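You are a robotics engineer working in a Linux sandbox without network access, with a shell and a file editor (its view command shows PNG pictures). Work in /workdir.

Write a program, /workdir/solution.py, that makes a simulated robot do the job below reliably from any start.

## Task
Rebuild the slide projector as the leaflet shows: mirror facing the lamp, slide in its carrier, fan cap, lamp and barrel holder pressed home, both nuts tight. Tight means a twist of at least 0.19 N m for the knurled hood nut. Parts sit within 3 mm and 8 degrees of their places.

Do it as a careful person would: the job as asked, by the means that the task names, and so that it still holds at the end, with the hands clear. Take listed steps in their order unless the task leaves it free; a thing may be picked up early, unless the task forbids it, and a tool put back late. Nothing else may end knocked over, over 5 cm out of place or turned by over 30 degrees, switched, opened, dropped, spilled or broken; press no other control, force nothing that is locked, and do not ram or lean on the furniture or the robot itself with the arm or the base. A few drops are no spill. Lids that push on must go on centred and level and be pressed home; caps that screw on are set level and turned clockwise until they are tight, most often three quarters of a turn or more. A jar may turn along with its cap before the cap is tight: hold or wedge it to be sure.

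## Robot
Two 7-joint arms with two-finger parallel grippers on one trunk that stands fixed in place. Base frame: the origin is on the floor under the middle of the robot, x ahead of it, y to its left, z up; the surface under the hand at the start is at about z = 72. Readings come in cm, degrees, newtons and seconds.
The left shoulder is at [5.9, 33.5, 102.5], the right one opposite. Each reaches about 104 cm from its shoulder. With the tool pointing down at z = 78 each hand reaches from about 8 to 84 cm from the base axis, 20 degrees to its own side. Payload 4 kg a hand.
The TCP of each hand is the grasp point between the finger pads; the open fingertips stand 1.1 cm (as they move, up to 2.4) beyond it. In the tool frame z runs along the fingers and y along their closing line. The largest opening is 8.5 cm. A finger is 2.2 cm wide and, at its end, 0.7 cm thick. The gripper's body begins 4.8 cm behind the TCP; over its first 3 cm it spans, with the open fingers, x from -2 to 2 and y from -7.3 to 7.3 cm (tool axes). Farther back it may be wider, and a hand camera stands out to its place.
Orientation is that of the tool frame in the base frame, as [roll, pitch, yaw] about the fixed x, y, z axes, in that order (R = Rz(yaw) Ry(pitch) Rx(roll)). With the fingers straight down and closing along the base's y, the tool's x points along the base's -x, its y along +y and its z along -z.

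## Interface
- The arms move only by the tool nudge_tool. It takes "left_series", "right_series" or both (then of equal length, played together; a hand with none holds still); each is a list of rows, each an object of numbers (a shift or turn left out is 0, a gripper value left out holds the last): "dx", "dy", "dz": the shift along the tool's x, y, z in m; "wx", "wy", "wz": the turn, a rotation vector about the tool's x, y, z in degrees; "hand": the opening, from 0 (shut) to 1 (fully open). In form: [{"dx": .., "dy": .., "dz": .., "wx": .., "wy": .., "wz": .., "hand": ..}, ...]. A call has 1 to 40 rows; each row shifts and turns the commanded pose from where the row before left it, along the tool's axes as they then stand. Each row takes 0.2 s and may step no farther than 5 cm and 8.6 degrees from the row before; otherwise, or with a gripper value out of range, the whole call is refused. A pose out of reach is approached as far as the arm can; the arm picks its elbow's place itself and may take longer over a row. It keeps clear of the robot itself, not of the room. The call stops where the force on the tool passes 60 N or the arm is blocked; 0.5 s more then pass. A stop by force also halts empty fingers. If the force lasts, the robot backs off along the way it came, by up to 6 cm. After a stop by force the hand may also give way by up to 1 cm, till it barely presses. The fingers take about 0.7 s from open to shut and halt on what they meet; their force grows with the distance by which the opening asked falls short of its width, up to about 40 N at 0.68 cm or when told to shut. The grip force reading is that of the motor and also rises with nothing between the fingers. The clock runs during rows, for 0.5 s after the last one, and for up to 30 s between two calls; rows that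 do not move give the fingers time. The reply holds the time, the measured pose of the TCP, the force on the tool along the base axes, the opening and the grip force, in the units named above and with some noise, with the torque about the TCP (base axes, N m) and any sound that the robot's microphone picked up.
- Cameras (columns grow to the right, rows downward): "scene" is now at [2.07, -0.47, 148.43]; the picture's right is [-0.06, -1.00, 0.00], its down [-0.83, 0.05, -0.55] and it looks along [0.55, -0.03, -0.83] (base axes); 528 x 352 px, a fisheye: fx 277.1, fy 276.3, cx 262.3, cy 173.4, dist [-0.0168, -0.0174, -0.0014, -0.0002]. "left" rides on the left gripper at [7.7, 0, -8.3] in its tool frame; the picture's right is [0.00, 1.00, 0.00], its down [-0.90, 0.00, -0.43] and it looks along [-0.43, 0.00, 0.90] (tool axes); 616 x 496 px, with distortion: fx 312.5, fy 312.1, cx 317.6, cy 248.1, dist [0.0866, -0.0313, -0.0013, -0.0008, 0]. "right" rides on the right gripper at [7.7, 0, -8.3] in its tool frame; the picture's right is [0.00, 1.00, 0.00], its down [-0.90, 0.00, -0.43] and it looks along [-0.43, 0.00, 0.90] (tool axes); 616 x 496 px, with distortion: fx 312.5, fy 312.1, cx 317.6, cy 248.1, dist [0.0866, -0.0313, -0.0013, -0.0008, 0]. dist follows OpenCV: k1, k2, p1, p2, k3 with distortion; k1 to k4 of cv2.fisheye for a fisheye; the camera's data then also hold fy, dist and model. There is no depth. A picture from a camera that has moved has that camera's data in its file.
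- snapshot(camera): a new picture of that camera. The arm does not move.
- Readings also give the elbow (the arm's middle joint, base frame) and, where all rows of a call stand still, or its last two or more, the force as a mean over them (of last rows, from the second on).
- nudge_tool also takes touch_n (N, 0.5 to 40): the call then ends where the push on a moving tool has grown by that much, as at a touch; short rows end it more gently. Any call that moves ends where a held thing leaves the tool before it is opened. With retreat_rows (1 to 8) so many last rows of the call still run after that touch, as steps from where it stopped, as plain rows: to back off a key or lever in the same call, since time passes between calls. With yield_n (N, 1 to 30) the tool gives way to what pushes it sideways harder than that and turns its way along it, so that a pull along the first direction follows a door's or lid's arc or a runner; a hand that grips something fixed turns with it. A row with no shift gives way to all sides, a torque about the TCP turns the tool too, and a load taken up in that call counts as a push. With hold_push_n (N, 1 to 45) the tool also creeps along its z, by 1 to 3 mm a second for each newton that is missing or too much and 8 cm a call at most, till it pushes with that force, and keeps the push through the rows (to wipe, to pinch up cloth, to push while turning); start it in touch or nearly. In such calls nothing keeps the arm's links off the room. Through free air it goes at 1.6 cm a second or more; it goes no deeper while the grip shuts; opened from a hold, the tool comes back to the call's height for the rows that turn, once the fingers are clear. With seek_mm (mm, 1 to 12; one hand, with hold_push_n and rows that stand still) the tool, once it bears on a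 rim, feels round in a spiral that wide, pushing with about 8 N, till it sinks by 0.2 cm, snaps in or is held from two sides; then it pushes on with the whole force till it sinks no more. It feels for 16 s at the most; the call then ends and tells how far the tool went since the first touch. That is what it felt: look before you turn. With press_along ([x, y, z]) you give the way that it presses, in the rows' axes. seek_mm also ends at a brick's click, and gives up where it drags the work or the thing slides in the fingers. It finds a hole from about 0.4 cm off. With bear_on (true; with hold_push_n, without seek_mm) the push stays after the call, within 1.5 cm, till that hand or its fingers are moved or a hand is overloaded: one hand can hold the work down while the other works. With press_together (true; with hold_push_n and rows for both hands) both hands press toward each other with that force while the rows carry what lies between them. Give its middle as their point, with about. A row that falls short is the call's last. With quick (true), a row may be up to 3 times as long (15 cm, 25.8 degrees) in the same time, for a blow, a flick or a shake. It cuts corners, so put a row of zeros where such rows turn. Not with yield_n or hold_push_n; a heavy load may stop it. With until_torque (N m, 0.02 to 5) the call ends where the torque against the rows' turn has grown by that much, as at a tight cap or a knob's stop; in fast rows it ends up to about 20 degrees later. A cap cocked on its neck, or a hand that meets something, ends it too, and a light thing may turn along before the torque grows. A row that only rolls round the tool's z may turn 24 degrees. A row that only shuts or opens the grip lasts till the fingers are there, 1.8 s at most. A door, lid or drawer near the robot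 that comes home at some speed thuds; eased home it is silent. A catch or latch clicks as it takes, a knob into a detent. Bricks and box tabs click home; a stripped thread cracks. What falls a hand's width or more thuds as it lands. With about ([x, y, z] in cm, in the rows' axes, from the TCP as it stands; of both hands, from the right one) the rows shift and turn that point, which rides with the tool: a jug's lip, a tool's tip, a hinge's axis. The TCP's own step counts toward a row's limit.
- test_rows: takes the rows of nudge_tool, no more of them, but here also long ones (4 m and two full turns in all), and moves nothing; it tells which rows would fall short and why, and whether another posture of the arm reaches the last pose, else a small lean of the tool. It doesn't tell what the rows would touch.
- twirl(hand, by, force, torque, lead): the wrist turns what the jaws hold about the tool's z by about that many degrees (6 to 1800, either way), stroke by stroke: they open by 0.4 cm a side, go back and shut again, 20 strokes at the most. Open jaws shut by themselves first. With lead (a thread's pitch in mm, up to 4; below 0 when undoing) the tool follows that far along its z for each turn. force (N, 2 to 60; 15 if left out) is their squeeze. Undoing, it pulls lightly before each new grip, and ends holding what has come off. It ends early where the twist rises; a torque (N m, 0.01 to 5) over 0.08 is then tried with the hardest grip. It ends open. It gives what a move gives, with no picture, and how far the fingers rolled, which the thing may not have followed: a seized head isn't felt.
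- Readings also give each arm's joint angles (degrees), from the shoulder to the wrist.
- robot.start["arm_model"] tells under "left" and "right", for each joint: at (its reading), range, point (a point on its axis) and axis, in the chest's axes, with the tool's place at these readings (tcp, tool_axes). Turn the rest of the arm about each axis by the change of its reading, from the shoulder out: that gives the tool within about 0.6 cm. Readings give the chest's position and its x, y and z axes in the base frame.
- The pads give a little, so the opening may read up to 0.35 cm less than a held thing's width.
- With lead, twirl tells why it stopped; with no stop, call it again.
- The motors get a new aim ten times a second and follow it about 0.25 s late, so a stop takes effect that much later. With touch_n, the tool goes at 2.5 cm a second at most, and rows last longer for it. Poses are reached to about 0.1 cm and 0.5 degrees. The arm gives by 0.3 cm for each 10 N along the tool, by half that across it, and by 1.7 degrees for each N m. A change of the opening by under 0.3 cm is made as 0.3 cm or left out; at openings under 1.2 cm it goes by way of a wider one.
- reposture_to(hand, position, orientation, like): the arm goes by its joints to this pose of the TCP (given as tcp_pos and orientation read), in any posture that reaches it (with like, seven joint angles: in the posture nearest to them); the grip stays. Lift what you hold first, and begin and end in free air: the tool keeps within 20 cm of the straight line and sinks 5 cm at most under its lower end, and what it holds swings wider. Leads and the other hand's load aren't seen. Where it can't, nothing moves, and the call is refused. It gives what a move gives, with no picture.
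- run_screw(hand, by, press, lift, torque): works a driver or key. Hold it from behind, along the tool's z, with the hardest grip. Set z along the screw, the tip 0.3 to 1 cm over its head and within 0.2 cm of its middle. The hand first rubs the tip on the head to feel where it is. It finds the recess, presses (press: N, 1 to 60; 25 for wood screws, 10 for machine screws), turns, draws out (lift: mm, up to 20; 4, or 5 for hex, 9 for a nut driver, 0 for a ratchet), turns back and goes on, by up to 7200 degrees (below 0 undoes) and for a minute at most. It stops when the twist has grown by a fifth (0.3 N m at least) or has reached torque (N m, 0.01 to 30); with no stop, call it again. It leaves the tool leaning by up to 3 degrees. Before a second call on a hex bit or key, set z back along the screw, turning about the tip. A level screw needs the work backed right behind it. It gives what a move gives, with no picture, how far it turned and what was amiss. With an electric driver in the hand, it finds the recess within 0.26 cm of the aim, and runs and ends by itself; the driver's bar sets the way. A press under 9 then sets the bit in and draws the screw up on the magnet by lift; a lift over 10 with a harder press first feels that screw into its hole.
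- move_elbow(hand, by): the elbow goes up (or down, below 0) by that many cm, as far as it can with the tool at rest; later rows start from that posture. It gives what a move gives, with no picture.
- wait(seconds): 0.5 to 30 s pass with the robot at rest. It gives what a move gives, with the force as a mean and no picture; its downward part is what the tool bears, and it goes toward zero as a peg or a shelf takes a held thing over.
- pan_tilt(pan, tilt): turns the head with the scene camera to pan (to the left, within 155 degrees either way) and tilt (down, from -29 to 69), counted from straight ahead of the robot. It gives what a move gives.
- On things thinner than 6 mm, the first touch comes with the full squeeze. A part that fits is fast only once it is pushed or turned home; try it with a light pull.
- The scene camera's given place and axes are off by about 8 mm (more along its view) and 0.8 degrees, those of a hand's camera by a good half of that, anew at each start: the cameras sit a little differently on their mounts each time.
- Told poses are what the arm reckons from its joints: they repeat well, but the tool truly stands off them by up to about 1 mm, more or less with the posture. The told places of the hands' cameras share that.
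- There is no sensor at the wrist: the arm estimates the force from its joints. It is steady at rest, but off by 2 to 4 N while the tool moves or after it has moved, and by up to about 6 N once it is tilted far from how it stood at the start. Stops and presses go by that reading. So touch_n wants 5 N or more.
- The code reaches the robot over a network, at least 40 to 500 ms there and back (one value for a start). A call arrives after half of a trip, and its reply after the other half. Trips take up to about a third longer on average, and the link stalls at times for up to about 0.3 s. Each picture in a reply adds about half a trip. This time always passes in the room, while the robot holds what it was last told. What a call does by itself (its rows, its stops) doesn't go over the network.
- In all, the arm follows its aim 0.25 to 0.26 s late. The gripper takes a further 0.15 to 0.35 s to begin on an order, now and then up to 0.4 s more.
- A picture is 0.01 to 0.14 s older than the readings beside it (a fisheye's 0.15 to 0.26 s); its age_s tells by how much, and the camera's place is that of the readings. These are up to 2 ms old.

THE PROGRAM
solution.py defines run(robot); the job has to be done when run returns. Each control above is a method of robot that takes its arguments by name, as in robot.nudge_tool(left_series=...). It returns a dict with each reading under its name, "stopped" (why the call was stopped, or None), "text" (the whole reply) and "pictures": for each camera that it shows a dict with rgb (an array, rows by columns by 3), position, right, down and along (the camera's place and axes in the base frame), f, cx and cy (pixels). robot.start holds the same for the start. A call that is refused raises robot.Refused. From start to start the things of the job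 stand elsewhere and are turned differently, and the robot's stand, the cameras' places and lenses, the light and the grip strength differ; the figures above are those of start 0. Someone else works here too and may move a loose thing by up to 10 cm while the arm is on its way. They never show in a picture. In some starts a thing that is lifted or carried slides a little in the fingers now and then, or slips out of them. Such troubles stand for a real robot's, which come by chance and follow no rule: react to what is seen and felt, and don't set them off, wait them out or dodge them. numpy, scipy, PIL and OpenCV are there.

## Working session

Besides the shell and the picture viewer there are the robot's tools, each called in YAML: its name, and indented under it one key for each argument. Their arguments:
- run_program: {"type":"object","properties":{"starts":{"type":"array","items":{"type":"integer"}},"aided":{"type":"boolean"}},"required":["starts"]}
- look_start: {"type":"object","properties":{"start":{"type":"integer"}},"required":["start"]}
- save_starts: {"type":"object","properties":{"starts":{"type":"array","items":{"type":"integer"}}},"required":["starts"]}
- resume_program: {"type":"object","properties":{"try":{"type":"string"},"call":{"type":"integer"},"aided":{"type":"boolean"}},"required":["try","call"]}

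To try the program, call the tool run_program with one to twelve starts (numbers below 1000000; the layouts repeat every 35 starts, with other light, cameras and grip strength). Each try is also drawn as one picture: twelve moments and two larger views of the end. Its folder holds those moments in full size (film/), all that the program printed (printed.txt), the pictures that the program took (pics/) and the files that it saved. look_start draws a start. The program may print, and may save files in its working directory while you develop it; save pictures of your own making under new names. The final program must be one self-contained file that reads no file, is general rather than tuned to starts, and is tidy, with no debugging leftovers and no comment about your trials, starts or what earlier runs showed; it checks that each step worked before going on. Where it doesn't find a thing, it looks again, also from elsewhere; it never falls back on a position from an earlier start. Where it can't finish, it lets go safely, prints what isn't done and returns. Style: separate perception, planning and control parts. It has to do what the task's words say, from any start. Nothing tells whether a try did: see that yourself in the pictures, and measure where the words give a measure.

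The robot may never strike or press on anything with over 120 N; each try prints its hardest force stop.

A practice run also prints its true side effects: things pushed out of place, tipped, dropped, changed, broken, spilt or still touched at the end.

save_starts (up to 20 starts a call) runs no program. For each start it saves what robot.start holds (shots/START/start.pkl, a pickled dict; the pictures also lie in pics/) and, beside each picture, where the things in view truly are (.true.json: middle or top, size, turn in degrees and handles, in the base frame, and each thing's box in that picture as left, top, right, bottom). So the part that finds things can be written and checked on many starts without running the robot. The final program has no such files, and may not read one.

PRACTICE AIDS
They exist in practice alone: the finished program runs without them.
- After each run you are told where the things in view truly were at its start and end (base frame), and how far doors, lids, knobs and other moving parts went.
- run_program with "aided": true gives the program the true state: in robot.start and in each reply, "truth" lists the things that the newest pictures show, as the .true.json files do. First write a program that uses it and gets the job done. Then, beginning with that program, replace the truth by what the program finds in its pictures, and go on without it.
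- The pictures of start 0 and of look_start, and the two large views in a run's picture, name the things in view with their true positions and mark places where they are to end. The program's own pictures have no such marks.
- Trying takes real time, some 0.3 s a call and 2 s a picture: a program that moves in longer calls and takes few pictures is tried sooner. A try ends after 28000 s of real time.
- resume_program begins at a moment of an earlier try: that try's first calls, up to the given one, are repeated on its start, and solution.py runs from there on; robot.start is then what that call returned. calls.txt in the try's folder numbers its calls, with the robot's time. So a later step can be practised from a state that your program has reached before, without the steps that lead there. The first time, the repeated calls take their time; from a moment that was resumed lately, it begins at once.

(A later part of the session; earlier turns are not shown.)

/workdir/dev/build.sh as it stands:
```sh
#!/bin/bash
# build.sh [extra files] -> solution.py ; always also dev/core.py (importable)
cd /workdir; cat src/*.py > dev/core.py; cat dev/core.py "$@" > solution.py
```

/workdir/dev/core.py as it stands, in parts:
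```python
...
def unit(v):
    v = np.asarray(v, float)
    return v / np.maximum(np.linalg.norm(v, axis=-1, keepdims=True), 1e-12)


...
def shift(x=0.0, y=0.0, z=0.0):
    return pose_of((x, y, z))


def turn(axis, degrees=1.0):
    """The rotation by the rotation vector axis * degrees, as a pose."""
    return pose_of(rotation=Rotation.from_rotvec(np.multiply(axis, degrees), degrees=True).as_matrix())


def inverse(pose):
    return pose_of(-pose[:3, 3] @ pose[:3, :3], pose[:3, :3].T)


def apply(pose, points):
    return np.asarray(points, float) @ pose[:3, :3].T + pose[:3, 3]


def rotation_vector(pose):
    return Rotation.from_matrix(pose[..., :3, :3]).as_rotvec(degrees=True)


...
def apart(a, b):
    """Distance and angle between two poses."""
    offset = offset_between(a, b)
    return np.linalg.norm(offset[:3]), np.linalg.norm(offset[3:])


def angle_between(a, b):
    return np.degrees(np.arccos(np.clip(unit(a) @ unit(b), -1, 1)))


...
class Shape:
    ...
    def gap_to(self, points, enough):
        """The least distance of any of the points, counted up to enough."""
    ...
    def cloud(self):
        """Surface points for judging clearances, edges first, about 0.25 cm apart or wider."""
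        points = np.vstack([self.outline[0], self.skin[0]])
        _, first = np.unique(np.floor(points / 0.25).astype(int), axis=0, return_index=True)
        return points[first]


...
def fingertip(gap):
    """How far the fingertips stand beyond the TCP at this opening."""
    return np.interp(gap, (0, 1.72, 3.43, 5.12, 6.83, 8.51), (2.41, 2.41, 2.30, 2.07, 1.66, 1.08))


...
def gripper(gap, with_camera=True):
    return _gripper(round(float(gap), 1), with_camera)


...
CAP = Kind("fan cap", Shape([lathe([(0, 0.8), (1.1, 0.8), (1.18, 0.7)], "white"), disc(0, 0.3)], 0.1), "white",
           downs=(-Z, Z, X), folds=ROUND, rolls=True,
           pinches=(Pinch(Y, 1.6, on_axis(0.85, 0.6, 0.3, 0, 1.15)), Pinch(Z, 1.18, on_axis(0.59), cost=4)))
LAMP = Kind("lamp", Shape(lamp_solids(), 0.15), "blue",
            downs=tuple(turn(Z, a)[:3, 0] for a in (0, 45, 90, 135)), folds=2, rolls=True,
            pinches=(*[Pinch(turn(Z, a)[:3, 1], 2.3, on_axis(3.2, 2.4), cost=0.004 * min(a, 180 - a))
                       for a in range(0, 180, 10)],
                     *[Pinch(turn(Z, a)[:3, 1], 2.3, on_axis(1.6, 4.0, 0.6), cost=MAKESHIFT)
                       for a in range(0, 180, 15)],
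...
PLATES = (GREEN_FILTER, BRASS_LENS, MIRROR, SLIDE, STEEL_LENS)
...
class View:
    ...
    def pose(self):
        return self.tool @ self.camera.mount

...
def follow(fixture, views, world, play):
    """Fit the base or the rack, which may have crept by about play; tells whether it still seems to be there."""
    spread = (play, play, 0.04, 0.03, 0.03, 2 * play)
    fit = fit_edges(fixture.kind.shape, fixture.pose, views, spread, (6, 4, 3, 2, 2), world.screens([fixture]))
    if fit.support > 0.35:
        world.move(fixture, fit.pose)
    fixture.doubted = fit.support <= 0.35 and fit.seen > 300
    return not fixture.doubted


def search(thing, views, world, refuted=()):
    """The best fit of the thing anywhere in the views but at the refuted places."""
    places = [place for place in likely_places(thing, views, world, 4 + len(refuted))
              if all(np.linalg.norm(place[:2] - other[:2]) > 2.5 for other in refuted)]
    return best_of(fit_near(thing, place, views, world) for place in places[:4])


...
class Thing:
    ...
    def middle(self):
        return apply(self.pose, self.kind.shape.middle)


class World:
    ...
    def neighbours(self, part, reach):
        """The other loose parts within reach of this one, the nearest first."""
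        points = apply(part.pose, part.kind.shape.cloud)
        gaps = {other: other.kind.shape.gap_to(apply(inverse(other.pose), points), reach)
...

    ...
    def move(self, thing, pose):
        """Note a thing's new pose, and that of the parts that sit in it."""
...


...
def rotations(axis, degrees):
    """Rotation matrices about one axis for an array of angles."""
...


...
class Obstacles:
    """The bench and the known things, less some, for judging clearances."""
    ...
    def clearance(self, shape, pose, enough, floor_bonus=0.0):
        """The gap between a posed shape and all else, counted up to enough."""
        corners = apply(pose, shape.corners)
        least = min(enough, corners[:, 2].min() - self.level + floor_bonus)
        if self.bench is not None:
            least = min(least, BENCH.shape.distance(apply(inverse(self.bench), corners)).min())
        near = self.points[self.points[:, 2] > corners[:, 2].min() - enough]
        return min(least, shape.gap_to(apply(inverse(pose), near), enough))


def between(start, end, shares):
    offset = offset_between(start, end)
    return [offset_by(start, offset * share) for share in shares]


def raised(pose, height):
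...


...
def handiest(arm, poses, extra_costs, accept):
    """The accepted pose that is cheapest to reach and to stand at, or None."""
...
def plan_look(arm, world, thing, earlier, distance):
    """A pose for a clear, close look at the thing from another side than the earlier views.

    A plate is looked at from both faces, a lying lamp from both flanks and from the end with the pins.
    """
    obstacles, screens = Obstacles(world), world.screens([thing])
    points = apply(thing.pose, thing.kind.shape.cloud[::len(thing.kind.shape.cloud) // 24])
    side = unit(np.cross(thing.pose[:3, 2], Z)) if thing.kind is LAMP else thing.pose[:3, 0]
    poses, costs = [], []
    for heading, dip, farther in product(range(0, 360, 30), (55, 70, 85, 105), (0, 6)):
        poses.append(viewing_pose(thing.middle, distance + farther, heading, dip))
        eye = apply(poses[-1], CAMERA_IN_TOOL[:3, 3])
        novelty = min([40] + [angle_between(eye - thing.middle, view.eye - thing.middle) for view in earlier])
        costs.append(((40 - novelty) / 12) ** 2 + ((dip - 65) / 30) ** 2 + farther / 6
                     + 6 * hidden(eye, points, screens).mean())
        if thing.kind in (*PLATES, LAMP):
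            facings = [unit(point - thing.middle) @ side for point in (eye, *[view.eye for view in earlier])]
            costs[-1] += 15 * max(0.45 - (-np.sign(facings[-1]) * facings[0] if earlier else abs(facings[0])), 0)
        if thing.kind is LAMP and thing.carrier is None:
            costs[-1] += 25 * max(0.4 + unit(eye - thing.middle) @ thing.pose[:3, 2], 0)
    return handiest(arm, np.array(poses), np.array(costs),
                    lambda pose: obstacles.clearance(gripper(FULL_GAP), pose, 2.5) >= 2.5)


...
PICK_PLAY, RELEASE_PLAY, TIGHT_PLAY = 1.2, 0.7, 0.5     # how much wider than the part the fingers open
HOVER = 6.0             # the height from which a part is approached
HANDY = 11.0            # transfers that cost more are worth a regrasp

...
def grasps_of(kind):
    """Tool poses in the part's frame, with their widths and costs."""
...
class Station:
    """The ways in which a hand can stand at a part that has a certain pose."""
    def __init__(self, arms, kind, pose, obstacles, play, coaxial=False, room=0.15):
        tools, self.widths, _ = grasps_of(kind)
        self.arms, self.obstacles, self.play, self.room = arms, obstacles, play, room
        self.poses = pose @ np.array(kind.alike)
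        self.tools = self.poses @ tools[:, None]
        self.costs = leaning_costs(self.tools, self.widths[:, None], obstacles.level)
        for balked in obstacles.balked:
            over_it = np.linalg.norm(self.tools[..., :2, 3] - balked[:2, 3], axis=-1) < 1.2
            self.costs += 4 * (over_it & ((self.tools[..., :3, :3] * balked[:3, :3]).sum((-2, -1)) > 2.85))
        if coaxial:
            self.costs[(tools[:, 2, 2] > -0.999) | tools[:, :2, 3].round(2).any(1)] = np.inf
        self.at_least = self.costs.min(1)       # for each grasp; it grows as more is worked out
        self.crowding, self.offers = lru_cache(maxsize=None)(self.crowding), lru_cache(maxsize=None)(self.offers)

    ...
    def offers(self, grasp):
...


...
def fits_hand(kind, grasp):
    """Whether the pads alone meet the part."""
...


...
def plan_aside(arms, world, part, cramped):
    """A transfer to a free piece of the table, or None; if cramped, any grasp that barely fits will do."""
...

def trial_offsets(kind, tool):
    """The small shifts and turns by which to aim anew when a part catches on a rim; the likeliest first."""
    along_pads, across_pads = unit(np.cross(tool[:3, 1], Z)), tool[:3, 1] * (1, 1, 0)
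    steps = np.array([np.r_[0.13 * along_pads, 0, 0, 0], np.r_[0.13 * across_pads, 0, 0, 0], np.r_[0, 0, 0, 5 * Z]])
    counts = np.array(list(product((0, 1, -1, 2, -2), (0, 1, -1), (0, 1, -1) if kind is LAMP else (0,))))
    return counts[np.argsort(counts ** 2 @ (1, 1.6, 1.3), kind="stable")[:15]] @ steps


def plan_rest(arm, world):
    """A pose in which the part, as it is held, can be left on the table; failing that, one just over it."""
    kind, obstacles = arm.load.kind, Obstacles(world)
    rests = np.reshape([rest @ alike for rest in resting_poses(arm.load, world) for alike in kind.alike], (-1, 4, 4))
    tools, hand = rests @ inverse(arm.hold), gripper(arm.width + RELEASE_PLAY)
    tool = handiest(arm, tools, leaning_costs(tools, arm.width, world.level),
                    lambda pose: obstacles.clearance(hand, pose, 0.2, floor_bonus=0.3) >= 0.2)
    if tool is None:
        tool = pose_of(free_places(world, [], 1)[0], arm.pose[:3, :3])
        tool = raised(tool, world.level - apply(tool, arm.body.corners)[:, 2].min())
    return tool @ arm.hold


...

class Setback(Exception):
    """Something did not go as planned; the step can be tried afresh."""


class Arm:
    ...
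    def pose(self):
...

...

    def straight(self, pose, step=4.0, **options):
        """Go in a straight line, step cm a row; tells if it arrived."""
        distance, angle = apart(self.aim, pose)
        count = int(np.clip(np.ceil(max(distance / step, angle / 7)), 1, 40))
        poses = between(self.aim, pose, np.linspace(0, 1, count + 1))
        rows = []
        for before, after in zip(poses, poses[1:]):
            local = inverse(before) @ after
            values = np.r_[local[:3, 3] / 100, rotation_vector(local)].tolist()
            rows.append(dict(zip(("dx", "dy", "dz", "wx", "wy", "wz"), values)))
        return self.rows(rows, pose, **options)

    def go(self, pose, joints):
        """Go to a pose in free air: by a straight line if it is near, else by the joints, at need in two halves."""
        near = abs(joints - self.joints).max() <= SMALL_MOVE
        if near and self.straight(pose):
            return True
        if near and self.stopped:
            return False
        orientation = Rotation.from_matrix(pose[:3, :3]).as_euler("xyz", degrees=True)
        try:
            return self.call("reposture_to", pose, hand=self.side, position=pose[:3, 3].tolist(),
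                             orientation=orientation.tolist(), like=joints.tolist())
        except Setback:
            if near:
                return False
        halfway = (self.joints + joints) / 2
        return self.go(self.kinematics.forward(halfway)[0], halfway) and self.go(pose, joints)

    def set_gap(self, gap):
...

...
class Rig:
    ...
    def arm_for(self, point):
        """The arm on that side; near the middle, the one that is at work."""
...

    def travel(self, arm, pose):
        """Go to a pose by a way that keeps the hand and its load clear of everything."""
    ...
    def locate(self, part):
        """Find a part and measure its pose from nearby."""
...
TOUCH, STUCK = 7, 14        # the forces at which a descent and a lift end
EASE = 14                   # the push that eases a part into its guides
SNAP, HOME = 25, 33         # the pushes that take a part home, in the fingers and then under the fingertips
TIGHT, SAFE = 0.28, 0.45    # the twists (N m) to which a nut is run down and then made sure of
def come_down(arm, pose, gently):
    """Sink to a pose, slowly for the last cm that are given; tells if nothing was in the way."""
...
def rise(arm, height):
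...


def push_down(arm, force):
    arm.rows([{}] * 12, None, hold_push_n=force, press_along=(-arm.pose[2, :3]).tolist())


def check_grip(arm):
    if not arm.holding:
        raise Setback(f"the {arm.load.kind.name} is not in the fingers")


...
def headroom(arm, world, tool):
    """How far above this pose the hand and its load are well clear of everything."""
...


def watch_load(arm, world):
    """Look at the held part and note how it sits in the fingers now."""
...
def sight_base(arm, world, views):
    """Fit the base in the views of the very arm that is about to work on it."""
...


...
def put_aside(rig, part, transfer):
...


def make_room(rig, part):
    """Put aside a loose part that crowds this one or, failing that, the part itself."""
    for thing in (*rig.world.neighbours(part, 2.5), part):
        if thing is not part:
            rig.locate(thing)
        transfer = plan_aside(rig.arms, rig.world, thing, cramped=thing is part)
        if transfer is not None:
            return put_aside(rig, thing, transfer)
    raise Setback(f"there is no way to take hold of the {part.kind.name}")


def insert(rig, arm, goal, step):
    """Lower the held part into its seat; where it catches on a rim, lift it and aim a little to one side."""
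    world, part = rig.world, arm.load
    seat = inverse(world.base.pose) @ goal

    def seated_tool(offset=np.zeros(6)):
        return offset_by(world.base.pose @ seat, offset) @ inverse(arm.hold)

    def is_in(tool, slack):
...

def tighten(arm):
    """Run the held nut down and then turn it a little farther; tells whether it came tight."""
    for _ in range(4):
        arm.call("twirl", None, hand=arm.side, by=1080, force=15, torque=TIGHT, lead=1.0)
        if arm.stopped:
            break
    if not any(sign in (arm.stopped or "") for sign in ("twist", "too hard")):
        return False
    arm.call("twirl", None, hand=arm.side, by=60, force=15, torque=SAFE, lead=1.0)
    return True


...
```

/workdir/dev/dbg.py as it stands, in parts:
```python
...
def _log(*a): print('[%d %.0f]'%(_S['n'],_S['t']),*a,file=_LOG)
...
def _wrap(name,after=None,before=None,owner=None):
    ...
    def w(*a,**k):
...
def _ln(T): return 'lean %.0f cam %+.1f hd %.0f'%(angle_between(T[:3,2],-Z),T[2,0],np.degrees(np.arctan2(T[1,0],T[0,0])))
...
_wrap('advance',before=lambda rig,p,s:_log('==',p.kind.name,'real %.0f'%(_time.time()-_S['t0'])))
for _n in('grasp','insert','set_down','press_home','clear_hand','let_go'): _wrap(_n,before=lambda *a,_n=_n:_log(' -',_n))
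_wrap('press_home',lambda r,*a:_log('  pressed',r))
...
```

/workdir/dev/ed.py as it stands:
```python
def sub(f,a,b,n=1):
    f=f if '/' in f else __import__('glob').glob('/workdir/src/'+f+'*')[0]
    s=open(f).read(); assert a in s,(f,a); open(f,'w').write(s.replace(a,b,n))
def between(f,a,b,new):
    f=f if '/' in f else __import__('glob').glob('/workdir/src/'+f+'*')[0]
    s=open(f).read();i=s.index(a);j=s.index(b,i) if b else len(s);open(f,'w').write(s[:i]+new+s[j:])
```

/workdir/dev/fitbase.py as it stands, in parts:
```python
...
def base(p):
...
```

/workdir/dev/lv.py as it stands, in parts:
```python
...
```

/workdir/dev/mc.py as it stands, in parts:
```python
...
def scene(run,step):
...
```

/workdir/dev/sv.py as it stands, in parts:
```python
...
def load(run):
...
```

```bash
cd /workdir && cat src/35_colours.py | grep -v '^$'; cat dev/x1.py; cat dev/lg.sh dev/st.sh; dev/st.sh 030 3 | head -60
```

```text
# ======================================================================================
# Perception: colours
# ======================================================================================
# Brightness, its spread, red over green and blue over green: logarithms, against the table top.
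TINTS = {"table": (-0.03, 0.36, 0.0, 0.0), "wood": (0.25, 0.5, 0.28, -0.3), "brass": (0.3, 0.4, 0.29, -0.7),
         "orange": (0.25, 0.45, 0.68, -0.79), "red": (0.0, 0.45, 1.15, -0.19), "green": (-0.15, 0.45, -0.4, -0.46),
         "teal": (0.0, 0.4, -0.18, -0.05), "blue": (-0.1, 0.5, -0.12, 0.3), "white": (0.68, 0.25, 0.09, -0.09),
         "steel": (0.3, 0.38, 0.1, -0.08), "glass": (0.41, 0.2, 0.09, -0.1), "grey": (-0.5, 0.42, 0.01, 0.05),
         "black": (-0.8, 0.45, 0.06, 0.0), "hole": (-1.5, 0.5, 0.04, 0.02), "chimney": (-0.7, 0.6, 0.02, 0.0)}
LABELS = {colour: k + 1 for k, colour in enumerate(TINTS)}
NEUTRAL = np.array([0.05, -0.02])
STRAY = 25          # the likelihood of a pixel that shows none of these
def tints(rgb, table_rgb):
    """Brightness and hue; the hue is freed of the warmer light that fills the shade."""
    logs = np.log(rgb / np.float32(table_rgb) + np.float32(0.08))
    brightness = np.maximum(np.maximum(logs[..., 0], logs[..., 1]), logs[..., 2])
    return brightness, logs[..., ::2] - logs[..., 1:2] + (brightness[..., None] - 0.08) * np.float32([0.06, -0.09])
def likelihood(brightness, hue, colour):
    """How well pixels suit a colour; glare and shade mostly change its saturation."""
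    level, spread, *centre = TINTS[colour]
    saturation = np.linalg.norm(centre - NEUTRAL)
    along = unit(centre - NEUTRAL + 1e-3)
    widths = (0.03 + 0.25 * saturation, 0.025 + 0.07 * saturation) if colour != "table" else (0.022, 0.017)
    misfit = ((hue - np.float32(centre)) @ np.float32(np.c_[along, along[::-1] * (1, -1)] / widths)) ** 2
    misfit = misfit[..., 0] + misfit[..., 1] + ((brightness - level) / spread) ** 2
    return (1 + misfit / 7) ** -5 / float(spread * widths[0] * widths[1])
def learn_table_colour(views):
    """The commonest hue in the views of one camera is that of the table top."""
    rgb = np.vstack([view.soft[:int(0.6 * view.size[1]):4, ::4].reshape(-1, 3) for view in views])
    rgb = rgb[(rgb.min(1) > 45) & (rgb.max(1) < 190)]
    hue = np.log(rgb[:, ::2] / rgb[:, 1:2])
    counts, reds, blues = np.histogram2d(*hue.T, bins=80, range=[(-0.4, 0.4)] * 2)
    red, blue = np.unravel_index(cv2.GaussianBlur(counts, (0, 0), 1.2).argmax(), counts.shape)
    near = np.linalg.norm(hue - (reds[red] + 0.005, blues[blue] + 0.005), axis=1) < 0.035
    views[0].camera.table_rgb = np.median(rgb[near], 0)
class Window:
    """A square pinhole cut-out of a view, weighed against what the known things put there."""
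    def __init__(self, view, world, without, target, field_of_view, half):
        along = unit(target - view.eye)
        right = unit(np.cross(view.pose[:3, 1], along))
        self.pose = pose_of(view.eye, np.column_stack([right, np.cross(along, right), along]))
        self.half, self.focal = half, half / field_of_view
        columns, rows = np.meshgrid(*[np.arange(-half, half + 1) / self.focal] * 2)
        pixels = view.project(apply(self.pose, np.dstack([columns, rows, np.ones_like(rows)])))
        self.tints = tints(sample(view.soft, pixels), view.camera.table_rgb)
        blind = self.canvas()
        self.paint(blind, gripper(view.gap, with_camera=False).solids, view.tool)
        for thing in (world.bench, world.leaflet):
            if thing.pose is not None and thing not in without:
                self.paint(blind, thing.kind.shape.solids, thing.pose)
        self.visible = view.inside(pixels) & (cv2.dilate(blind, None) == 0)
        known = self.canvas()
        solids = [(solid, thing.pose) for thing in world.known(without) if self.shows(thing)
                  for solid in thing.kind.shape.solids]
        for solid, pose in sorted(solids, key=lambda entry: apply(entry[1], entry[0].points)[:, 2].max()):
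            self.paint(known, [solid], pose, LABELS)
        self.backdrop = likelihood(*self.tints, "table") + sum(
            likelihood(*self.tints, colour) * cv2.dilate(np.uint8(known == label), None)
            for colour, label in LABELS.items() if label in known)
        self.evidence = lru_cache(maxsize=None)(self.weigh)
    def canvas(self, half=None):
        return np.zeros((2 * (half or self.half) + 1,) * 2, np.uint8)
    def shows(self, thing):
        x, y, z = apply(inverse(self.pose), thing.middle)
        return np.hypot(x, y) < 1.42 * z * self.half / self.focal + 1.5 * thing.kind.shape.radius
    def project(self, points):
        """Pixels, counted from the middle of the window."""
        local = apply(inverse(self.pose), points)
        return local[..., :2] / np.maximum(local[..., 2:], 1) * self.focal
    def paint(self, canvas, solids, pose, labels=None):
        """Fill in the solids, one after the other, cut off 1 cm before the camera."""
        to_camera = inverse(self.pose) @ pose
        for solid in solids:
            points = apply(to_camera, solid.points)
            near = points[:, 2] < 1
            if near.any():
                ahead, run = points[~near, None], points[near] - points[~near, None]
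                points = np.vstack([ahead[:, 0], (ahead + run * (1 - ahead[..., 2:]) / run[..., 2:]).reshape(-1, 3)])
            if len(points):
                pixels = np.int32(16 * (points[:, :2] / points[:, 2:] * self.focal + len(canvas) // 2))
                label = labels.get(solid.colour, 0) if labels else 1
                cv2.fillConvexPoly(canvas, cv2.convexHull(pixels), label, shift=4)
    def weigh(self, colour):
        """From 1, where only this colour explains a pixel, to -1, where only the backdrop does."""
        suits = likelihood(*self.tints, colour)
        return np.float32((suits - self.backdrop) / (suits + self.backdrop + STRAY) * self.visible)
    def stencils(self, shape, pose, half=None):
        """For each colour of the posed shape, the pixels that show it."""
        heights = (shape.centres @ pose[2, :3]).round(2)
        canvas = self.canvas(half)
        self.paint(canvas, [shape.solids[k] for k in heights.argsort(kind="stable")], pose, LABELS)
        return {colour: np.float32(canvas == label) for colour, label in LABELS.items() if colour in shape.colours}

import pickle as _pk
np.set_printoptions(suppress=True,linewidth=200,precision=2)
def run(robot):
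    tr,sn,vn,side=open('/workdir/dev/resume.txt').read().split()
    st=_pk.load(open(f'/workdir/runs/{tr}/state{sn}.pkl','rb'));p=_pk.load(open(f'/workdir/runs/{tr}/v{vn}.pkl','rb'))
    for k,v in st['start'].items(): robot.start.setdefault(k,v)
    arm=Arm(robot,side);hold=p['hold'];base=dict(p['world'])['projector base']
    def show(tag):
        T=inverse(base)@arm.pose@hold
        print(tag,(T[:3,3]-(LAMP_X,0,4.31)).round(2),'yaw %.1f'%((np.degrees(np.arctan2(T[1,0],T[0,0]))+90)%180-90),'F',arm.reading('contact_force'),'Tz',arm.reading('ft_torque')[2],arm.reply.get('heard') or '',(arm.stopped or '')[-50:])
    show('start')
    axis=hold[:3,2];about=apply(hold,(0,0,-1))
    for step in [2.5]*3+[-2.5]*10:
        w=axis*step
        arm.rows([dict(wx=w[0],wy=w[1],wz=w[2])]+[{}]*2,None,hold_push_n=12,press_along=(-axis).tolist(),about=about.tolist())
        show(step)
#!/bin/bash
# lg.sh run [from-pattern] : compact log
grep -v "^\[[0-9]* [0-9]*\]     [lr] \(repost\|nudge_\) [0-9]*  d.*gap [0-9.]* *$" /workdir/runs/$1/log.txt | awk -v p="$2" 'p==""||$0~p{f=1} f' | sed 's/np.float64//g;s/  */ /g;s/the force on the tool changed.*/touch/' | cut -c1-${3:-230}
#!/bin/bash
# st.sh prefix : setbacks and end of each run
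for d in /workdir/runs/$1*; do echo "## $(basename $d) $(tail -n1 $d/log.txt | cut -c1-80)"; awk '/\] == /{s=$0;sub(/.*== /,"",s);sub(/ real.*/,"",s)} /SETBACK|Error|seek_mm/{l=$0; if(l~/seek_mm/) l=$1 " " $2 " seek"; print "   " s ": " substr(l,1,110)}' $d/log.txt | head -${2:-12}; done
## 030_start147 [742 1710] END real 955
   slide carrier: [558 1370] !! SETBACK the slide carrier is not in the fingers
   barrel holder: [692 1612] !! SETBACK the barrel holder slipped from the fingers
## 030_start148 [663 1598] END real 897
## 030_start149 [959 2248] END real 1140
   fan cap: [229 475] !! SETBACK the fan cap does not go in
   fan cap: [341 718] !! SETBACK the robot refused a move (it found no way there; nothing moved)
   slide carrier: [789 1910] !! SETBACK the robot refused a move (it found no way there; nothing moved)
## 030_start150 [668 1611] END real 881
   fan wheel: [64 172] !! SETBACK the robot refused a move (it found no way there; nothing moved)
   fan wheel: [64 172] !! SETBACK the robot refused a move (it found no way there; nothing moved)
   fan wheel: [66 181] !! SETBACK the robot refused a move (it found no way there; nothing moved)
## 030_start151 [665 1872] END real 947
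   lamp: [175 432] !! SETBACK the robot refused a move (it found no way there; nothing moved)
## 030_start152 [627 1560] END real 854
## 030_start153 [843 1804] END real 1035
   lamp: [248 465] !! SETBACK the lamp does not go in
   lamp: [374 665] !! SETBACK the lamp does not go in
   lamp: [402 728] !! SETBACK there is no clear way
## 030_start154 [647 1717] END real 933
   lamp: [150 328] !! SETBACK the robot refused a move (it found no way there; nothing moved)
   lamp: [152 340] !! SETBACK the robot refused a move (it found no way there; nothing moved)
## 030_start155 [810 1807] END real 986
   lamp: [245 440] !! SETBACK the lamp does not go in
   lamp: [247 443] !! SETBACK the robot refused a move (it found no way there; nothing moved)
   lamp: [277 503] !! SETBACK the robot refused a move (it found no way there; nothing moved)
## 030_start156 [628 1559] END real 874
   barrel holder: [572 1465] !! SETBACK the barrel holder is no longer where it was
## 030_start157 [668 1596] END real 880
   slide carrier: [494 1275] !! SETBACK the robot refused a move (it found no way there; nothing moved)
## 030_start158 [638 1534] END real 856
```

```bash
cd /workdir && python3 - <<'E'
import glob,re,numpy as np
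big=[];bs=[]
for f in sorted(glob.glob('runs/02[6-9]*/log.txt')+glob.glob('runs/030*/log.txt')):
    k=''
    for l in open(f):
        m=re.search(r'== (.*) real',l)
        if m:k=m[1]
        m=re.search(r'hand v(\d+) sup ([\d.]+) seen (\d+).*? m [\d.]+ \[(.*?)\]',l)
        if m:
            o=np.array(m[4].split(),float)
            if np.linalg.norm(o[:3])>0.3: big.append((float(m[2]),f.split('/')[1],k,m[1],m[3],o,l.split('true-fit')[-1].strip() if 'true-fit' in l else ''))
        m=re.search(r'(base|rack) sup ([\d.]+) seen (\d+).*? m [\d.]+ \[(.*?)\]',l)
        if m: bs.append((float(m[2]),int(m[3]),m[1],f.split('/')[1],k,m[4]))
for b in sorted(big,key=lambda b:b[0]): print(*b)
print(len(bs))
for b in sorted(bs)[:25]: print(*b)
E
```

```text
0.19 027_start28 slide carrier 587 1201 [-0.27  0.04  0.15  0.18  0.   -0.18] [-0.03  0.29 -0.37]
0.2 027_start28 slide carrier 563 1201 [-0.28  0.04  0.21  0.14 -0.   -0.12] [-0.04  0.28 -0.39]
0.34 030_start149 fan cap 295 182 [ -1.02  -0.    -0.23   0.   -15.05  -0.  ] 
0.35 026_start29 steel-framed lens 1024 723 [-0.64  0.02  0.57 -0.02 -0.09  0.02] [-3.16 29.55 -9.72]
0.41 030_start149 fan cap 292 187 [ 0.91  0.01  0.81  0.    0.01 -0.  ] 
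0.61 027_start5 hood 351 2041 [-0.05 -0.02  0.73  0.21  0.07 -0.02] [-0.05 -0.03 -0.02]
0.63 027_start27 hood 376 1946 [-0.01  0.02  0.69  0.05 -0.01  0.05] [0.01 0.12 0.07]
0.64 030_start149 hood 641 2068 [-0.03  0.03  1.41 -0.12 -0.01  0.08] 
0.66 027_start28 slide carrier 622 1073 [ 0.05  0.    0.55  0.06  0.2  -0.04] [-0.02 -0.05 -0.05]
0.68 029_start138 mirror 206 800 [ 0.01  0.    0.34  0.01  0.08 -0.02] 
0.68 030_start150 steel-framed lens 312 742 [ 0.02  0.    0.36  0.06  0.09 -0.03] 
0.69 030_start152 steel-framed lens 337 750 [ 0.07  0.    0.55  0.02  0.18 -0.04] 
0.71 027_start27 hood nut 484 254 [-0.04 -0.   -0.36  0.01 -0.02  0.  ] [ 0.1  -0.01 -0.  ]
0.71 029_start138 steel-framed lens 319 799 [ 0.01  0.    0.48 -0.03  0.06 -0.  ] 
0.72 026_start33 slide carrier 554 1241 [-0.04 -0.    0.67 -0.05 -0.18 -0.12] [-0.01 -0.04 -0.07]
0.72 028_start5 barrel holder 633 1074 [ 0.04 -0.01  0.35 -0.02 -0.11  0.01] [-0.02  0.03  0.05]
0.73 028_start5 mirror 216 773 [ 0.05 -0.    0.62 -0.    0.05  0.04] [ 0.02 -0.08  0.1 ]
0.74 026_start27 green heat filter 405 724 [-0.04 -0.    0.42 -0.03  0.07  0.03] [0.03 0.09 0.02]
0.74 026_start28 green heat filter 278 932 [ 0.08  0.01  0.39 -0.05  0.1   0.08] [0.02 0.04 0.09]
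0.74 027_start28 slide carrier 619 1130 [-0.01  0.    0.33 -0.01 -0.06 -0.05] [ 0.03 -0.06  0.04]
0.75 030_start149 steel-framed lens 606 792 [-0.    0.    0.69  0.01  0.13 -0.03] 
0.76 026_start33 steel-framed lens 323 805 [-0.04 -0.    0.36  0.01  0.1  -0.04] [-0.01 -0.01  0.03]
0.76 029_start138 slide 559 668 [-0.01  0.01  0.4  -0.03 -0.    0.06] 
0.78 027_start5 brass-framed lens 235 772 [ 0.03 -0.    0.32 -0.09  0.03  0.07] [-0.01 -0.09 -0.04]
0.78 029_start139 lamp 228 529 [ 0.2  -0.01  0.31  0.05  0.03 -0.04] 
0.78 030_start149 fan cap 287 140 [-0.33  0.    0.41  0.    0.02 -0.  ] 
0.78 030_start149 slide 834 659 [-0.01  0.02  0.55 -0.01 -0.07 -0.03] 
0.79 027_start29 lens barrel 591 765 [-0.04 -0.   -0.34 -0.    6.14 -0.07] [-0.08  0.06 -0.13]
0.79 030_start148 green heat filter 302 801 [-0.07 -0.01  0.38  0.01  0.04 -0.02] 
0.8 026_start27 slide 666 606 [-0.03  0.    0.32 -0.01  0.05 -0.02] [ 0.07  0.03 -0.  ]
0.8 026_start31 slide 780 608 [-0.06 -0.01  0.31  0.04  0.06 -0.01] [-0.02 -0.04 -0.1 ]
0.8 027_start28 steel-framed lens 341 789 [-0.13  0.01  0.85  0.03 -0.19 -0.08] [0.01 0.14 0.09]
0.81 026_start33 brass-framed lens 252 808 [ 0.03 -0.    0.34 -0.02  0.12 -0.  ] [-0.    0.03  0.06]
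0.82 029_start143 slide carrier 584 859 [ 3.400e-01 -1.000e-02  1.450e+00  2.300e-01  1.744e+01 -9.000e-02] 
0.83 030_start148 brass-framed lens 265 789 [-0.    0.    0.66  0.03  0.11 -0.04] 
0.84 029_start138 hood nut 432 266 [-0.   -0.   -0.38  0.01 -0.03 -0.  ] 
0.84 030_start147 brass-framed lens 243 745 [-0.02  0.    0.54  0.04  0.08 -0.06] 
0.85 029_start141 slide 583 614 [-0.02  0.01  0.57 -0.09 -0.07  0.09] 
0.85 029_start145 brass-framed lens 374 718 [ 0.02  0.01  0.53  0.09  0.12 -0.09] 
0.86 029_start139 barrel holder 723 987 [ -1.38  -0.03   1.21   0.06 -12.57  -0.12] 
2083
0.0 0 base 026_start32 hood 0. 0. 0. 0. 0. 0.
0.0 0 base 026_start32 hood 0. 0. 0. 0. 0. 0.
0.0 0 base 027_start6 hood 0. 0. 0. 0. 0. 0.
0.0 0 base 027_start6 hood 0. 0. 0. 0. 0. 0.
0.0 0 base 029_start137 hood 0. 0. 0. 0. 0. 0.
0.0 0 base 029_start137 hood 0. 0. 0. 0. 0. 0.
0.0 0 base 029_start146 hood 0. 0. 0. 0. 0. 0.
0.0 0 base 029_start146 hood 0. 0. 0. 0. 0. 0.
0.04 3011 rack 028_start5 mirror 0.16 0.02 0.   0.   0.   0.01
0.15 2711 base 028_start5 mirror  0.   -0.04 -0.   -0.   -0.   -0.01
0.26 47 base 030_start158 hood nut  0.01  0.02  0.   -0.    0.   -0.01
0.34 213 base 030_start155 hood nut -0.04 -0.04  0.   -0.   -0.    0.03
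0.35 416 base 030_start155 hood nut -0.06 -0.07  0.   -0.   -0.    0.02
0.36 2661 base 030_start154 slide carrier  0.   -0.05  0.04 -0.   -0.   -0.08
0.39 45 base 029_start145 hood nut  0.01  0.04  0.   -0.    0.   -0.02
0.4 65 base 030_start158 hood nut  0.06  0.07  0.   -0.    0.   -0.06
0.4 244 base 027_start6 hood nut -0.02 -0.02  0.   -0.   -0.   -0.02
0.41 1093 base 030_start155 lens barrel  0. -0.  0. -0. -0.  0.
0.43 1087 base 026_start34 lens barrel  0.02 -0.02  0.01 -0.   -0.    0.03
0.44 1214 base 026_start31 lens barrel  0.    0.   -0.02  0.   -0.    0.01
0.45 1208 base 027_start31 lens barrel -0.   -0.01 -0.01 -0.   -0.    0.03
0.46 194 base 030_start156 hood nut -0.05  0.15 -0.    0.    0.    0.03
0.46 208 base 030_start148 hood nut -0.    0.05 -0.   -0.   -0.   -0.02
0.46 624 base 030_start155 lens barrel  0.01  0.03  0.01 -0.   -0.    0.  
0.46 1280 base 029_start136 lens barrel -0.   -0.01 -0.02  0.    0.    0.01
```

```bash
cd /workdir/dev && python3 - <<'E'
from ed import *
# D, E
sub('80','''    if fit.support > 0.35:
        arm.hold = fit.pose''','''    if fit.support > 0.35 + 0.15 * min(apart(fit.pose, arm.hold)[0], 1):
        arm.hold = fit.pose''')
sub('40','fixture.doubted = fit.support <= 0.35 and fit.seen > 300','fixture.doubted = fit.support < 0.3 and fit.seen > 300')
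# C
between('55','''    A plate is looked at from both faces''','''    poses, costs = [], []
    for heading, dip, farther''','''    A plate or a lying cap is looked at from both faces, a lying lamp from both flanks and from the end with the pins.
    """
    obstacles, screens = Obstacles(world), world.screens([thing])
    points = apply(thing.pose, thing.kind.shape.cloud[::len(thing.kind.shape.cloud) // 24])
    axis = thing.pose[:3, 2]
    side = {LAMP: unit(np.cross(axis, Z)), CAP: axis}.get(thing.kind, thing.pose[:3, 0])
''')
sub('55','''        if thing.kind in (*PLATES, LAMP):
''','''        if thing.kind in (*PLATES, LAMP) or thing.kind is CAP and abs(axis[2]) < 0.7:
''')
sub('55','unit(eye - thing.middle) @ thing.pose[:3, 2], 0)','unit(eye - thing.middle) @ axis, 0)')
# B
between('70','    def straight(self','    def go(self','''    def rows_to(self, pose, step):
        """The rows of a straight line to a pose, step cm each."""
        distance, angle = apart(self.aim, pose)
        count = int(np.clip(np.ceil(max(distance / step, angle / 7)), 1, 40))
        poses = between(self.aim, pose, np.linspace(0, 1, count + 1))
        moves = [inverse(before) @ after for before, after in zip(poses, poses[1:])]
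        return [dict(zip(ROW_NAMES, np.r_[move[:3, 3] / 100, rotation_vector(move)].tolist())) for move in moves]

    def straight(self, pose, step=4.0, **options):
        """Go in a straight line; tells if it arrived."""
        return self.rows(self.rows_to(pose, step), pose, **options)

''')
sub('70','''class Setback(Exception):''','''ROW_NAMES = ("dx", "dy", "dz", "wx", "wy", "wz")


class Setback(Exception):''')
between('80','def push_down','def check_grip','''def push_down(arm, force, towards=None):
    """Push down with a force, on the spot or while going sideways till the tool is over or under a pose."""
    rows = [{}] * 10 if towards is None else arm.rows_to(raised(towards, arm.aim[2, 3] - towards[2, 3]), 0.3)
    arm.rows(rows + [{}] * 2, None, hold_push_n=force, press_along=(-arm.pose[2, :3]).tolist())


''')
between('80','def insert(','def tighten','''def has_reached(arm, tool, slack):
    miss = arm.pose[:3, 3] - tool[:3, 3]
    return miss[2] < slack and np.linalg.norm(miss[:2]) < 0.4


def twist_in(arm, world, tool, slack):
    """Turn the held lamp to and fro under a light push till its pins drop in; returns the seated tool's pose."""
    obstacles, lamp = Obstacles(world), tool @ arm.hold
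    for yaw in np.r_[3:16:3, -3:-16:-3]:
        turned = lamp @ turn(Z, yaw) @ inverse(arm.hold)
        if not has_reached(arm, tool, slack) and obstacles.clearance(gripper(arm.gap), turned, 0.1) > 0:
            tool = turned
            push_down(arm, EASE, tool)
    return tool


def insert(rig, arm, goal, step):
    """Lower the held part into its seat; where it catches on a rim, lift it and aim a little to one side."""
    world, part = rig.world, arm.load
    seat = inverse(world.base.pose) @ goal

    def seated_tool():
        return world.base.pose @ seat @ inverse(arm.hold)

    rig.travel(arm, raised(seated_tool(), max(headroom(arm, world, seated_tool()), step.depth + 4)))
    views = [watch_load(arm, world)]
    sight_base(arm, world, views)
    if not arm.straight(raised(seated_tool(), step.depth + 1.2), step=1.5, touch_n=12) and arm.stopped:
        raise Setback(f"the {part.kind.name} met something above its seat")
    sight_base(arm, world, views + [watch_load(arm, world)])
    shifts, trial = trial_shifts(arm.pose)[:5 if part.kind is LAMP else None], 0
    for _ in shifts:
        tool = shift(*shifts[trial]) @ seated_tool()
        arm.straight(raised(tool, step.depth + 0.6))
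        come_down(arm, raised(tool, -0.3), step.depth + 1)
        if step.finish is not None or not has_reached(arm, tool, 0.3):
            push_down(arm, EASE)
        if part.kind is LAMP:
            tool = twist_in(arm, world, tool, step.slack)
        if has_reached(arm, tool, step.slack):
            if step.finish == "press":
                arm.straight(raised(arm.aim, tool[2, 3] - 0.4 - arm.aim[2, 3]), step=0.1, touch_n=SNAP)
            return
        rise(arm, tool[2, 3] + step.depth + 0.8 - arm.aim[2, 3])
        hold = arm.hold
        watch_load(arm, world)
        trial = 0 if apart(hold, arm.hold)[0] > 0.2 else trial + 1
    raise Setback(f"the {part.kind.name} does not go in")


''')
between('60','def trial_offsets','def plan_rest','''def trial_shifts(tool):
    """The small shifts by which to aim anew when a part catches on a rim; the likeliest first."""
    along_pads, across_pads = unit(np.cross(tool[:3, 1], Z)), tool[:3, 1] * (1, 1, 0)
    counts = np.array(list(product((0, 1, -1, 2, -2), (0, 1, -1))))
    return 0.13 * counts[np.argsort(counts ** 2 @ (1, 1.6), kind="stable")] @ (along_pads, across_pads)


''')
# A
sub('60','''def trial_shifts''','''def plan_drag(arm, world, part):
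    """The pose in which the shut fingertips touch the part's top and the shift that draws it into the open, or None."""
    shape, obstacles = part.kind.shape, Obstacles(world, [part])
    points = apply(part.pose, shape.cloud)
    walls = obstacles.points[obstacles.points[:, 2] > points[:, 2].min() + 0.3]

    def room(way):
        gaps = [shape.gap_to(apply(inverse(shift(*share * way) @ part.pose), walls), 4) for share in (0.1, 0.3, 0.6, 1)]
        return sum(gaps) + 10 * min(gaps)

    def fits(tool, way):
        moves = (*np.outer((0, 0.3, 0.6, 1), way), 2 * Z, 4 * Z)
        return all(obstacles.clearance(gripper(0), shift(*move) @ tool, 0.1, floor_bonus=0.6) >= 0.1 for move in moves)

    for way in sorted(DRAG * rotations(Z, np.arange(0, 360, 20)) @ X, key=room, reverse=True)[:6]:
        tools, costs = [], []
        for off_centre, lean, yaw in product((0, 0.25, 0.5), (0, 15, 30, 45), range(0, 360, 30)):
            spot = (part.middle + off_centre * shape.radius * unit(way))[:2]
            beside = np.linalg.norm(points[:, :2] - spot, axis=1)
            attitude = turn(unit(np.cross(Z, way)), lean) @ turn(Z, yaw) @ turn(X, 180)
            top = points[beside < beside.min() + 0.6, 2].max()
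            tools.append(shift(*spot, top) @ attitude @ shift(z=-fingertip(0)))
            costs.append(4 * off_centre + lean / 15 + 4 * obstacles.balked_at(tools[-1]))
        tool = handiest(arm, np.array(tools), np.array(costs), lambda tool: fits(tool, way))
        if tool is not None:
            return tool, way
    return None


def trial_shifts''')
sub('60','''HANDY = 11.0  ''','''DRAG = 4.0              # how far a part that cannot be grasped is drawn along
HANDY = 11.0  ''')
between('60','''        for balked in obstacles.balked:''','''        if coaxial:''','''        self.costs += 4 * obstacles.balked_at(self.tools)
''')
sub('55','''        return min(least, shape.gap_to(apply(inverse(pose), near), enough))
''','''        return min(least, shape.gap_to(apply(inverse(pose), near), enough))

    def balked_at(self, tools):
        """How often a setback came with the tool so turned and over the same spot."""
        return sum((np.linalg.norm(tools[..., :2, 3] - pose[:2, 3], axis=-1) < 1.2)
                   & ((tools[..., :3, :3] * pose[:3, :3]).sum((-2, -1)) > 2.85) for pose in self.balked)
''')
between('80','def make_room','def has_reached','''def drag(rig, part):
    """Draw the part into the open under the shut fingertips."""
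    arm = rig.arm_for(part.middle)
    plan = plan_drag(arm, rig.world, part)
    if plan is None:
        raise Setback(f"there is no way to take hold of the {part.kind.name}")
    tool, way = plan
    rig.world.balked.append(tool)
    arm.set_gap(0)
    rig.travel(arm, raised(tool, 4))
    come_down(arm, raised(tool, -0.3), 1.8)
    push_down(arm, RUB, shift(*way) @ tool)
    rise(arm, HOVER)
    part.pose, part.carrier = shift(*way) @ part.pose, None


def make_room(rig, part):
    """Put aside a loose part that crowds this one or the part itself; one that cannot be grasped is dragged."""
    for thing in (*rig.world.neighbours(part, 2.5), part):
        if thing is not part:
            rig.locate(thing)
        transfer = plan_aside(rig.arms, rig.world, thing, cramped=thing is part)
        if transfer is not None:
            return put_aside(rig, thing, transfer)
    return drag(rig, part)


''')
sub('80','''EASE = 14                   # the push that eases a part into its guides
''','''RUB, EASE = 7, 14           # the pushes that drag a part along and that ease it into its guides
''')
sub('/workdir/dev/dbg.py',"for _n in('grasp',","_wrap('plan_drag',lambda r,arm,w,p:_log(' drag',p.kind.name,r and (_ln(r[0]),r[0][:3,3].round(1),r[1].round(1))))\nfor _n in('grasp','twist_in',")
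E
./build.sh dev/dbg.py; cat > mc3.py <<'E'
from mc import *
ok=pickle.load(open('mc2.pkl','rb'));t0=time.time()
for i,(run,step,T) in enumerate(pickle.load(open('mc.pkl','rb'))):
    if ok[i]: continue
    rig,part=scene(run,step);part.pose=T;w=rig.world;k=part.kind
    arm=max(rig.arms,key=lambda a:a.outward*part.middle[1])
    r=plan_drag(arm,w,part);after=None
    if r:
        T2=shift(*r[1])@T
        src=Station(rig.arms,k,T2,Obstacles(w,[part]),TIGHT_PLAY,room=-0.05);tools,widths,costs=grasps_of(k)
        after=any(fits_hand(k,g) and min(c for c,_ in src.offers(g))<np.inf for g in (costs+src.at_least).argsort() if np.isfinite(src.at_least[g]))
    print(i,k.name,apply(inverse(w.base.pose)@T,k.shape.middle).round(1),'down',(-T[2,:3]).round(1),r and ('way',(r[1]@w.base.pose[:3,:3]).round(1),'lean %.0f'%angle_between(r[0][:3,2],-Z),'off',(apply(r[0],(0,0,2.41))-part.middle).round(1)),after,'%.0fs'%(time.time()-t0),flush=True)
E
python3 mc3.py
```

```text
8 fan cap [-10.5   6.6   0.8] down [ 1. -0. -0.] ('way', array([ 3.5,  2. , -0. ]), 'lean 15', 'off', array([ 0.2, -0.4,  0.8])) True 1s
14 fan cap [-12.6  -1.9   3.6] down [-0. -0.  1.] ('way', array([-3.9,  0.7,  0. ]), 'lean 15', 'off', array([0. , 0. , 0.6])) True 2s
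24 brass-framed lens [-8.9 -8.3  0.3] down [ 1. -0. -0.] ('way', array([-0., -4., -0.]), 'lean 0', 'off', array([0. , 0. , 0.3])) True 2s
26 brass-framed lens [2.3 8.5 0.3] down [ 1. -0. -0.] ('way', array([0., 4., 0.]), 'lean 0', 'off', array([0. , 0. , 0.3])) True 2s
28 brass-framed lens [ 7.3 -8.6  0.3] down [ 1. -0. -0.] ('way', array([-0., -4., -0.]), 'lean 0', 'off', array([0. , 0. , 0.3])) True 2s
29 brass-framed lens [-17.9   4.1   0.3] down [ 1. -0. -0.] ('way', array([ 1.4, -3.8, -0. ]), 'lean 0', 'off', array([0. , 0. , 0.3])) False 4s
31 brass-framed lens [ 2.7 -8.2  0.3] down [ 1. -0. -0.] ('way', array([-0., -4., -0.]), 'lean 0', 'off', array([0. , 0. , 0.3])) True 4s
33 hood nut [17.8 25.5  1.2] down [ 1. -0. -0.] ('way', array([ 3.9, -0.7, -0. ]), 'lean 15', 'off', array([0. , 0. , 1.2])) True 4s
39 hood nut [-16.2  -4.2   1. ] down [ 0.8 -0.  -0.7] ('way', array([-2.6, -3.1, -0. ]), 'lean 0', 'off', array([0. , 0. , 1.4])) True 5s
48 slide [ 0.6 -8.7  0.1] down [ 1. -0. -0.] ('way', array([-0., -4., -0.]), 'lean 15', 'off', array([0. , 0. , 0.2])) True 5s
49 slide [-17.9   2.5   0.2] down [ 1. -0. -0.] ('way', array([0., 4., 0.]), 'lean 0', 'off', array([0.9, 0. , 0.2])) True 5s
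50 slide [-25.    4.6   0.2] down [ 1. -0. -0.] ('way', array([-1.3,  3.8,  0. ]), 'lean 0', 'off', array([0. , 0. , 0.2])) True 5s
85 fan cap [-2.5 -2.3  3.8] down [ 1. -0. -0.] ('way', array([-0., -4., -0.]), 'lean 0', 'off', array([0. , 0. , 0.8])) True 6s
97 brass-framed lens [-7.6 -8.4  0.3] down [ 1. -0. -0.] ('way', array([ 0., -4., -0.]), 'lean 0', 'off', array([0. , 0. , 0.3])) True 6s
100 brass-framed lens [1.6 8.6 0.3] down [ 1. -0. -0.] ('way', array([-2.6,  3.1,  0. ]), 'lean 0', 'off', array([0. , 0. , 0.3])) True 6s
103 brass-framed lens [ 0.8 -8.5  0.3] down [ 1. -0. -0.] ('way', array([ 0., -4., -0.]), 'lean 0', 'off', array([0. , 0. , 0.3])) True 6s
105 hood nut [-2.4 -6.9  1. ] down [ 0.8 -0.  -0.7] ('way', array([-0., -4., -0.]), 'lean 15', 'off', array([0. , 0. , 1.4])) True 6s
127 slide [-29.7   6.6   0.2] down [ 1. -0. -0.] ('way', array([1.4, 3.8, 0. ]), 'lean 0', 'off', array([0. , 0. , 0.2])) True 7s
152 fan cap [-4.5 -2.4  3.8] down [ 1. -0. -0.] ('way', array([ 2.6, -3.1, -0. ]), 'lean 15', 'off', array([-0.2, -0.2,  0.8])) True 7s
155 fan cap [22.8 -7.2  0.8] down [ 1. -0. -0.] ('way', array([-2.6, -3.1, -0. ]), 'lean 0', 'off', array([0. , 0. , 0.8])) True 7s
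169 brass-framed lens [-15.7  -7.7   0.3] down [ 1. -0. -0.] ('way', array([ 0., -4., -0.]), 'lean 0', 'off', array([0. , 0. , 0.3])) True 7s
193 slide [-1.4 -8.3  0.1] down [ 1. -0. -0.] ('way', array([ 0., -4., -0.]), 'lean 15', 'off', array([0. , 0. , 0.2])) True 8s
195 slide [-32.7  -8.8   0.1] down [ 1. -0. -0.] ('way', array([ 0., -4., -0.]), 'lean 0', 'off', array([0. , 0. , 0.2])) True 8s
243 brass-framed lens [ 0.7 -8.7  0.3] down [ 1. -0. -0.] ('way', array([-0., -4., -0.]), 'lean 0', 'off', array([0. , 0. , 0.3])) True 8s
244 brass-framed lens [ 3.7 -8.2  0.3] down [ 1. -0. -0.] ('way', array([-0., -4., -0.]), 'lean 0', 'off', array([0. , 0. , 0.3])) True 8s
246 brass-framed lens [-39.   -1.1   0.3] down [ 1. -0. -0.] ('way', array([-1.4, -3.8, -0. ]), 'lean 0', 'off', array([0. , 0. , 0.3])) False 12s
255 hood nut [-9.4  6.7  1.2] down [ 1. -0. -0.] ('way', array([0., 4., 0.]), 'lean 0', 'off', array([0.4, 0. , 1.2])) True 12s
265 slide [-10.4  -8.6   0.2] down [ 1. -0. -0.] ('way', array([ 0., -4., -0.]), 'lean 15', 'off', array([0. , 0. , 0.2])) True 12s
266 slide [-35.9  -5.9   0.2] down [ 1. -0. -0.] ('way', array([ 0., -4., -0.]), 'lean 0', 'off', array([0. , 0. , 0.2])) True 12s
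268 slide [-17.4   2.6   0.2] down [ 1. -0. -0.] ('way', array([-3.5,  2. ,  0. ]), 'lean 15', 'off', array([0. , 0. , 0.2])) True 13s
269 slide [-38.3  -4.2   0.2] down [ 1. -0. -0.] ('way', array([ 0., -4., -0.]), 'lean 0', 'off', array([0. , 0. , 0.2])) True 13s
```

```bash
cd /workdir && ls runs/030_start153/state*.pkl | sed 's/.*state//' | sort -n | tr '\n' ' '; grep -n "== " runs/030_start153/log.txt | cut -c1-70 | tr '\n' ';'; sed -n '772,780p' runs/030_start153/calls.txt | cut -c1-150; echo "030_start153 776" > dev/resume.txt
```

```text
45.pkl 74.pkl 83.pkl 123.pkl 130.pkl 258.pkl 384.pkl 410.pkl 516.pkl 523.pkl 553.pkl 564.pkl 594.pkl 601.pkl 631.pkl 638.pkl 668.pkl 675.pkl 703.pkl 710.pkl 746.pkl 753.pkl 776.pkl 784.pkl 793.pkl 800.pkl 807.pkl 814.pkl 821.pkl 828.pkl 835.pkl 36:[45 101] == fan wheel real 228;68:[74 180] == fan wheel real 259;76:[83 199] == fan cap real 266;125:[123 273] == fan cap real 299;131:[130 281] == lamp real 302;264:[258 484] == lamp real 414;395:[384 683] == lamp real 522;426:[410 740] == lamp real 544;538:[516 919] == lamp real 633;544:[523 931] == mirror real 637;579:[553 986] == mirror real 659;589:[564 1012] == brass-framed lens real 666;621:[594 1066] == brass-framed lens real 686;627:[601 1078] == green heat filter real 690;659:[631 1126] == green heat filter real 709;665:[638 1138] == steel-framed lens real 713;697:[668 1185] == steel-framed lens real 730;703:[675 1198] == hood real 734;734:[703 1251] == hood real 755;740:[710 1263] == hood nut real 758;784:[746 1521] == hood nut real 873;790:[753 1532] == hood nut real 878;816:[776 1584] == hood nut real 900;829:[784 1611] == hood nut real 919;842:[793 1639] == hood nut real 937;853:[800 1663] == hood nut real 952;864:[807 1684] == hood nut real 965;875:[814 1707] == hood nut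 real 980;886:[821 1731] == hood nut real 994;897:[828 1752] == hood nut real 1006;908:[835 1776] == hood nut real 1020;772 1574.4 s snapshot
773 1577.3 s nudge_tool
774 1581.1 s reposture_to
775 1582.6 s nudge_tool
776 1584.0 s nudge_tool
777 1585.5 s nudge_tool
778 1588.8 s reposture_to
779 1589.8 s nudge_tool
780 1590.0 s snapshot
```

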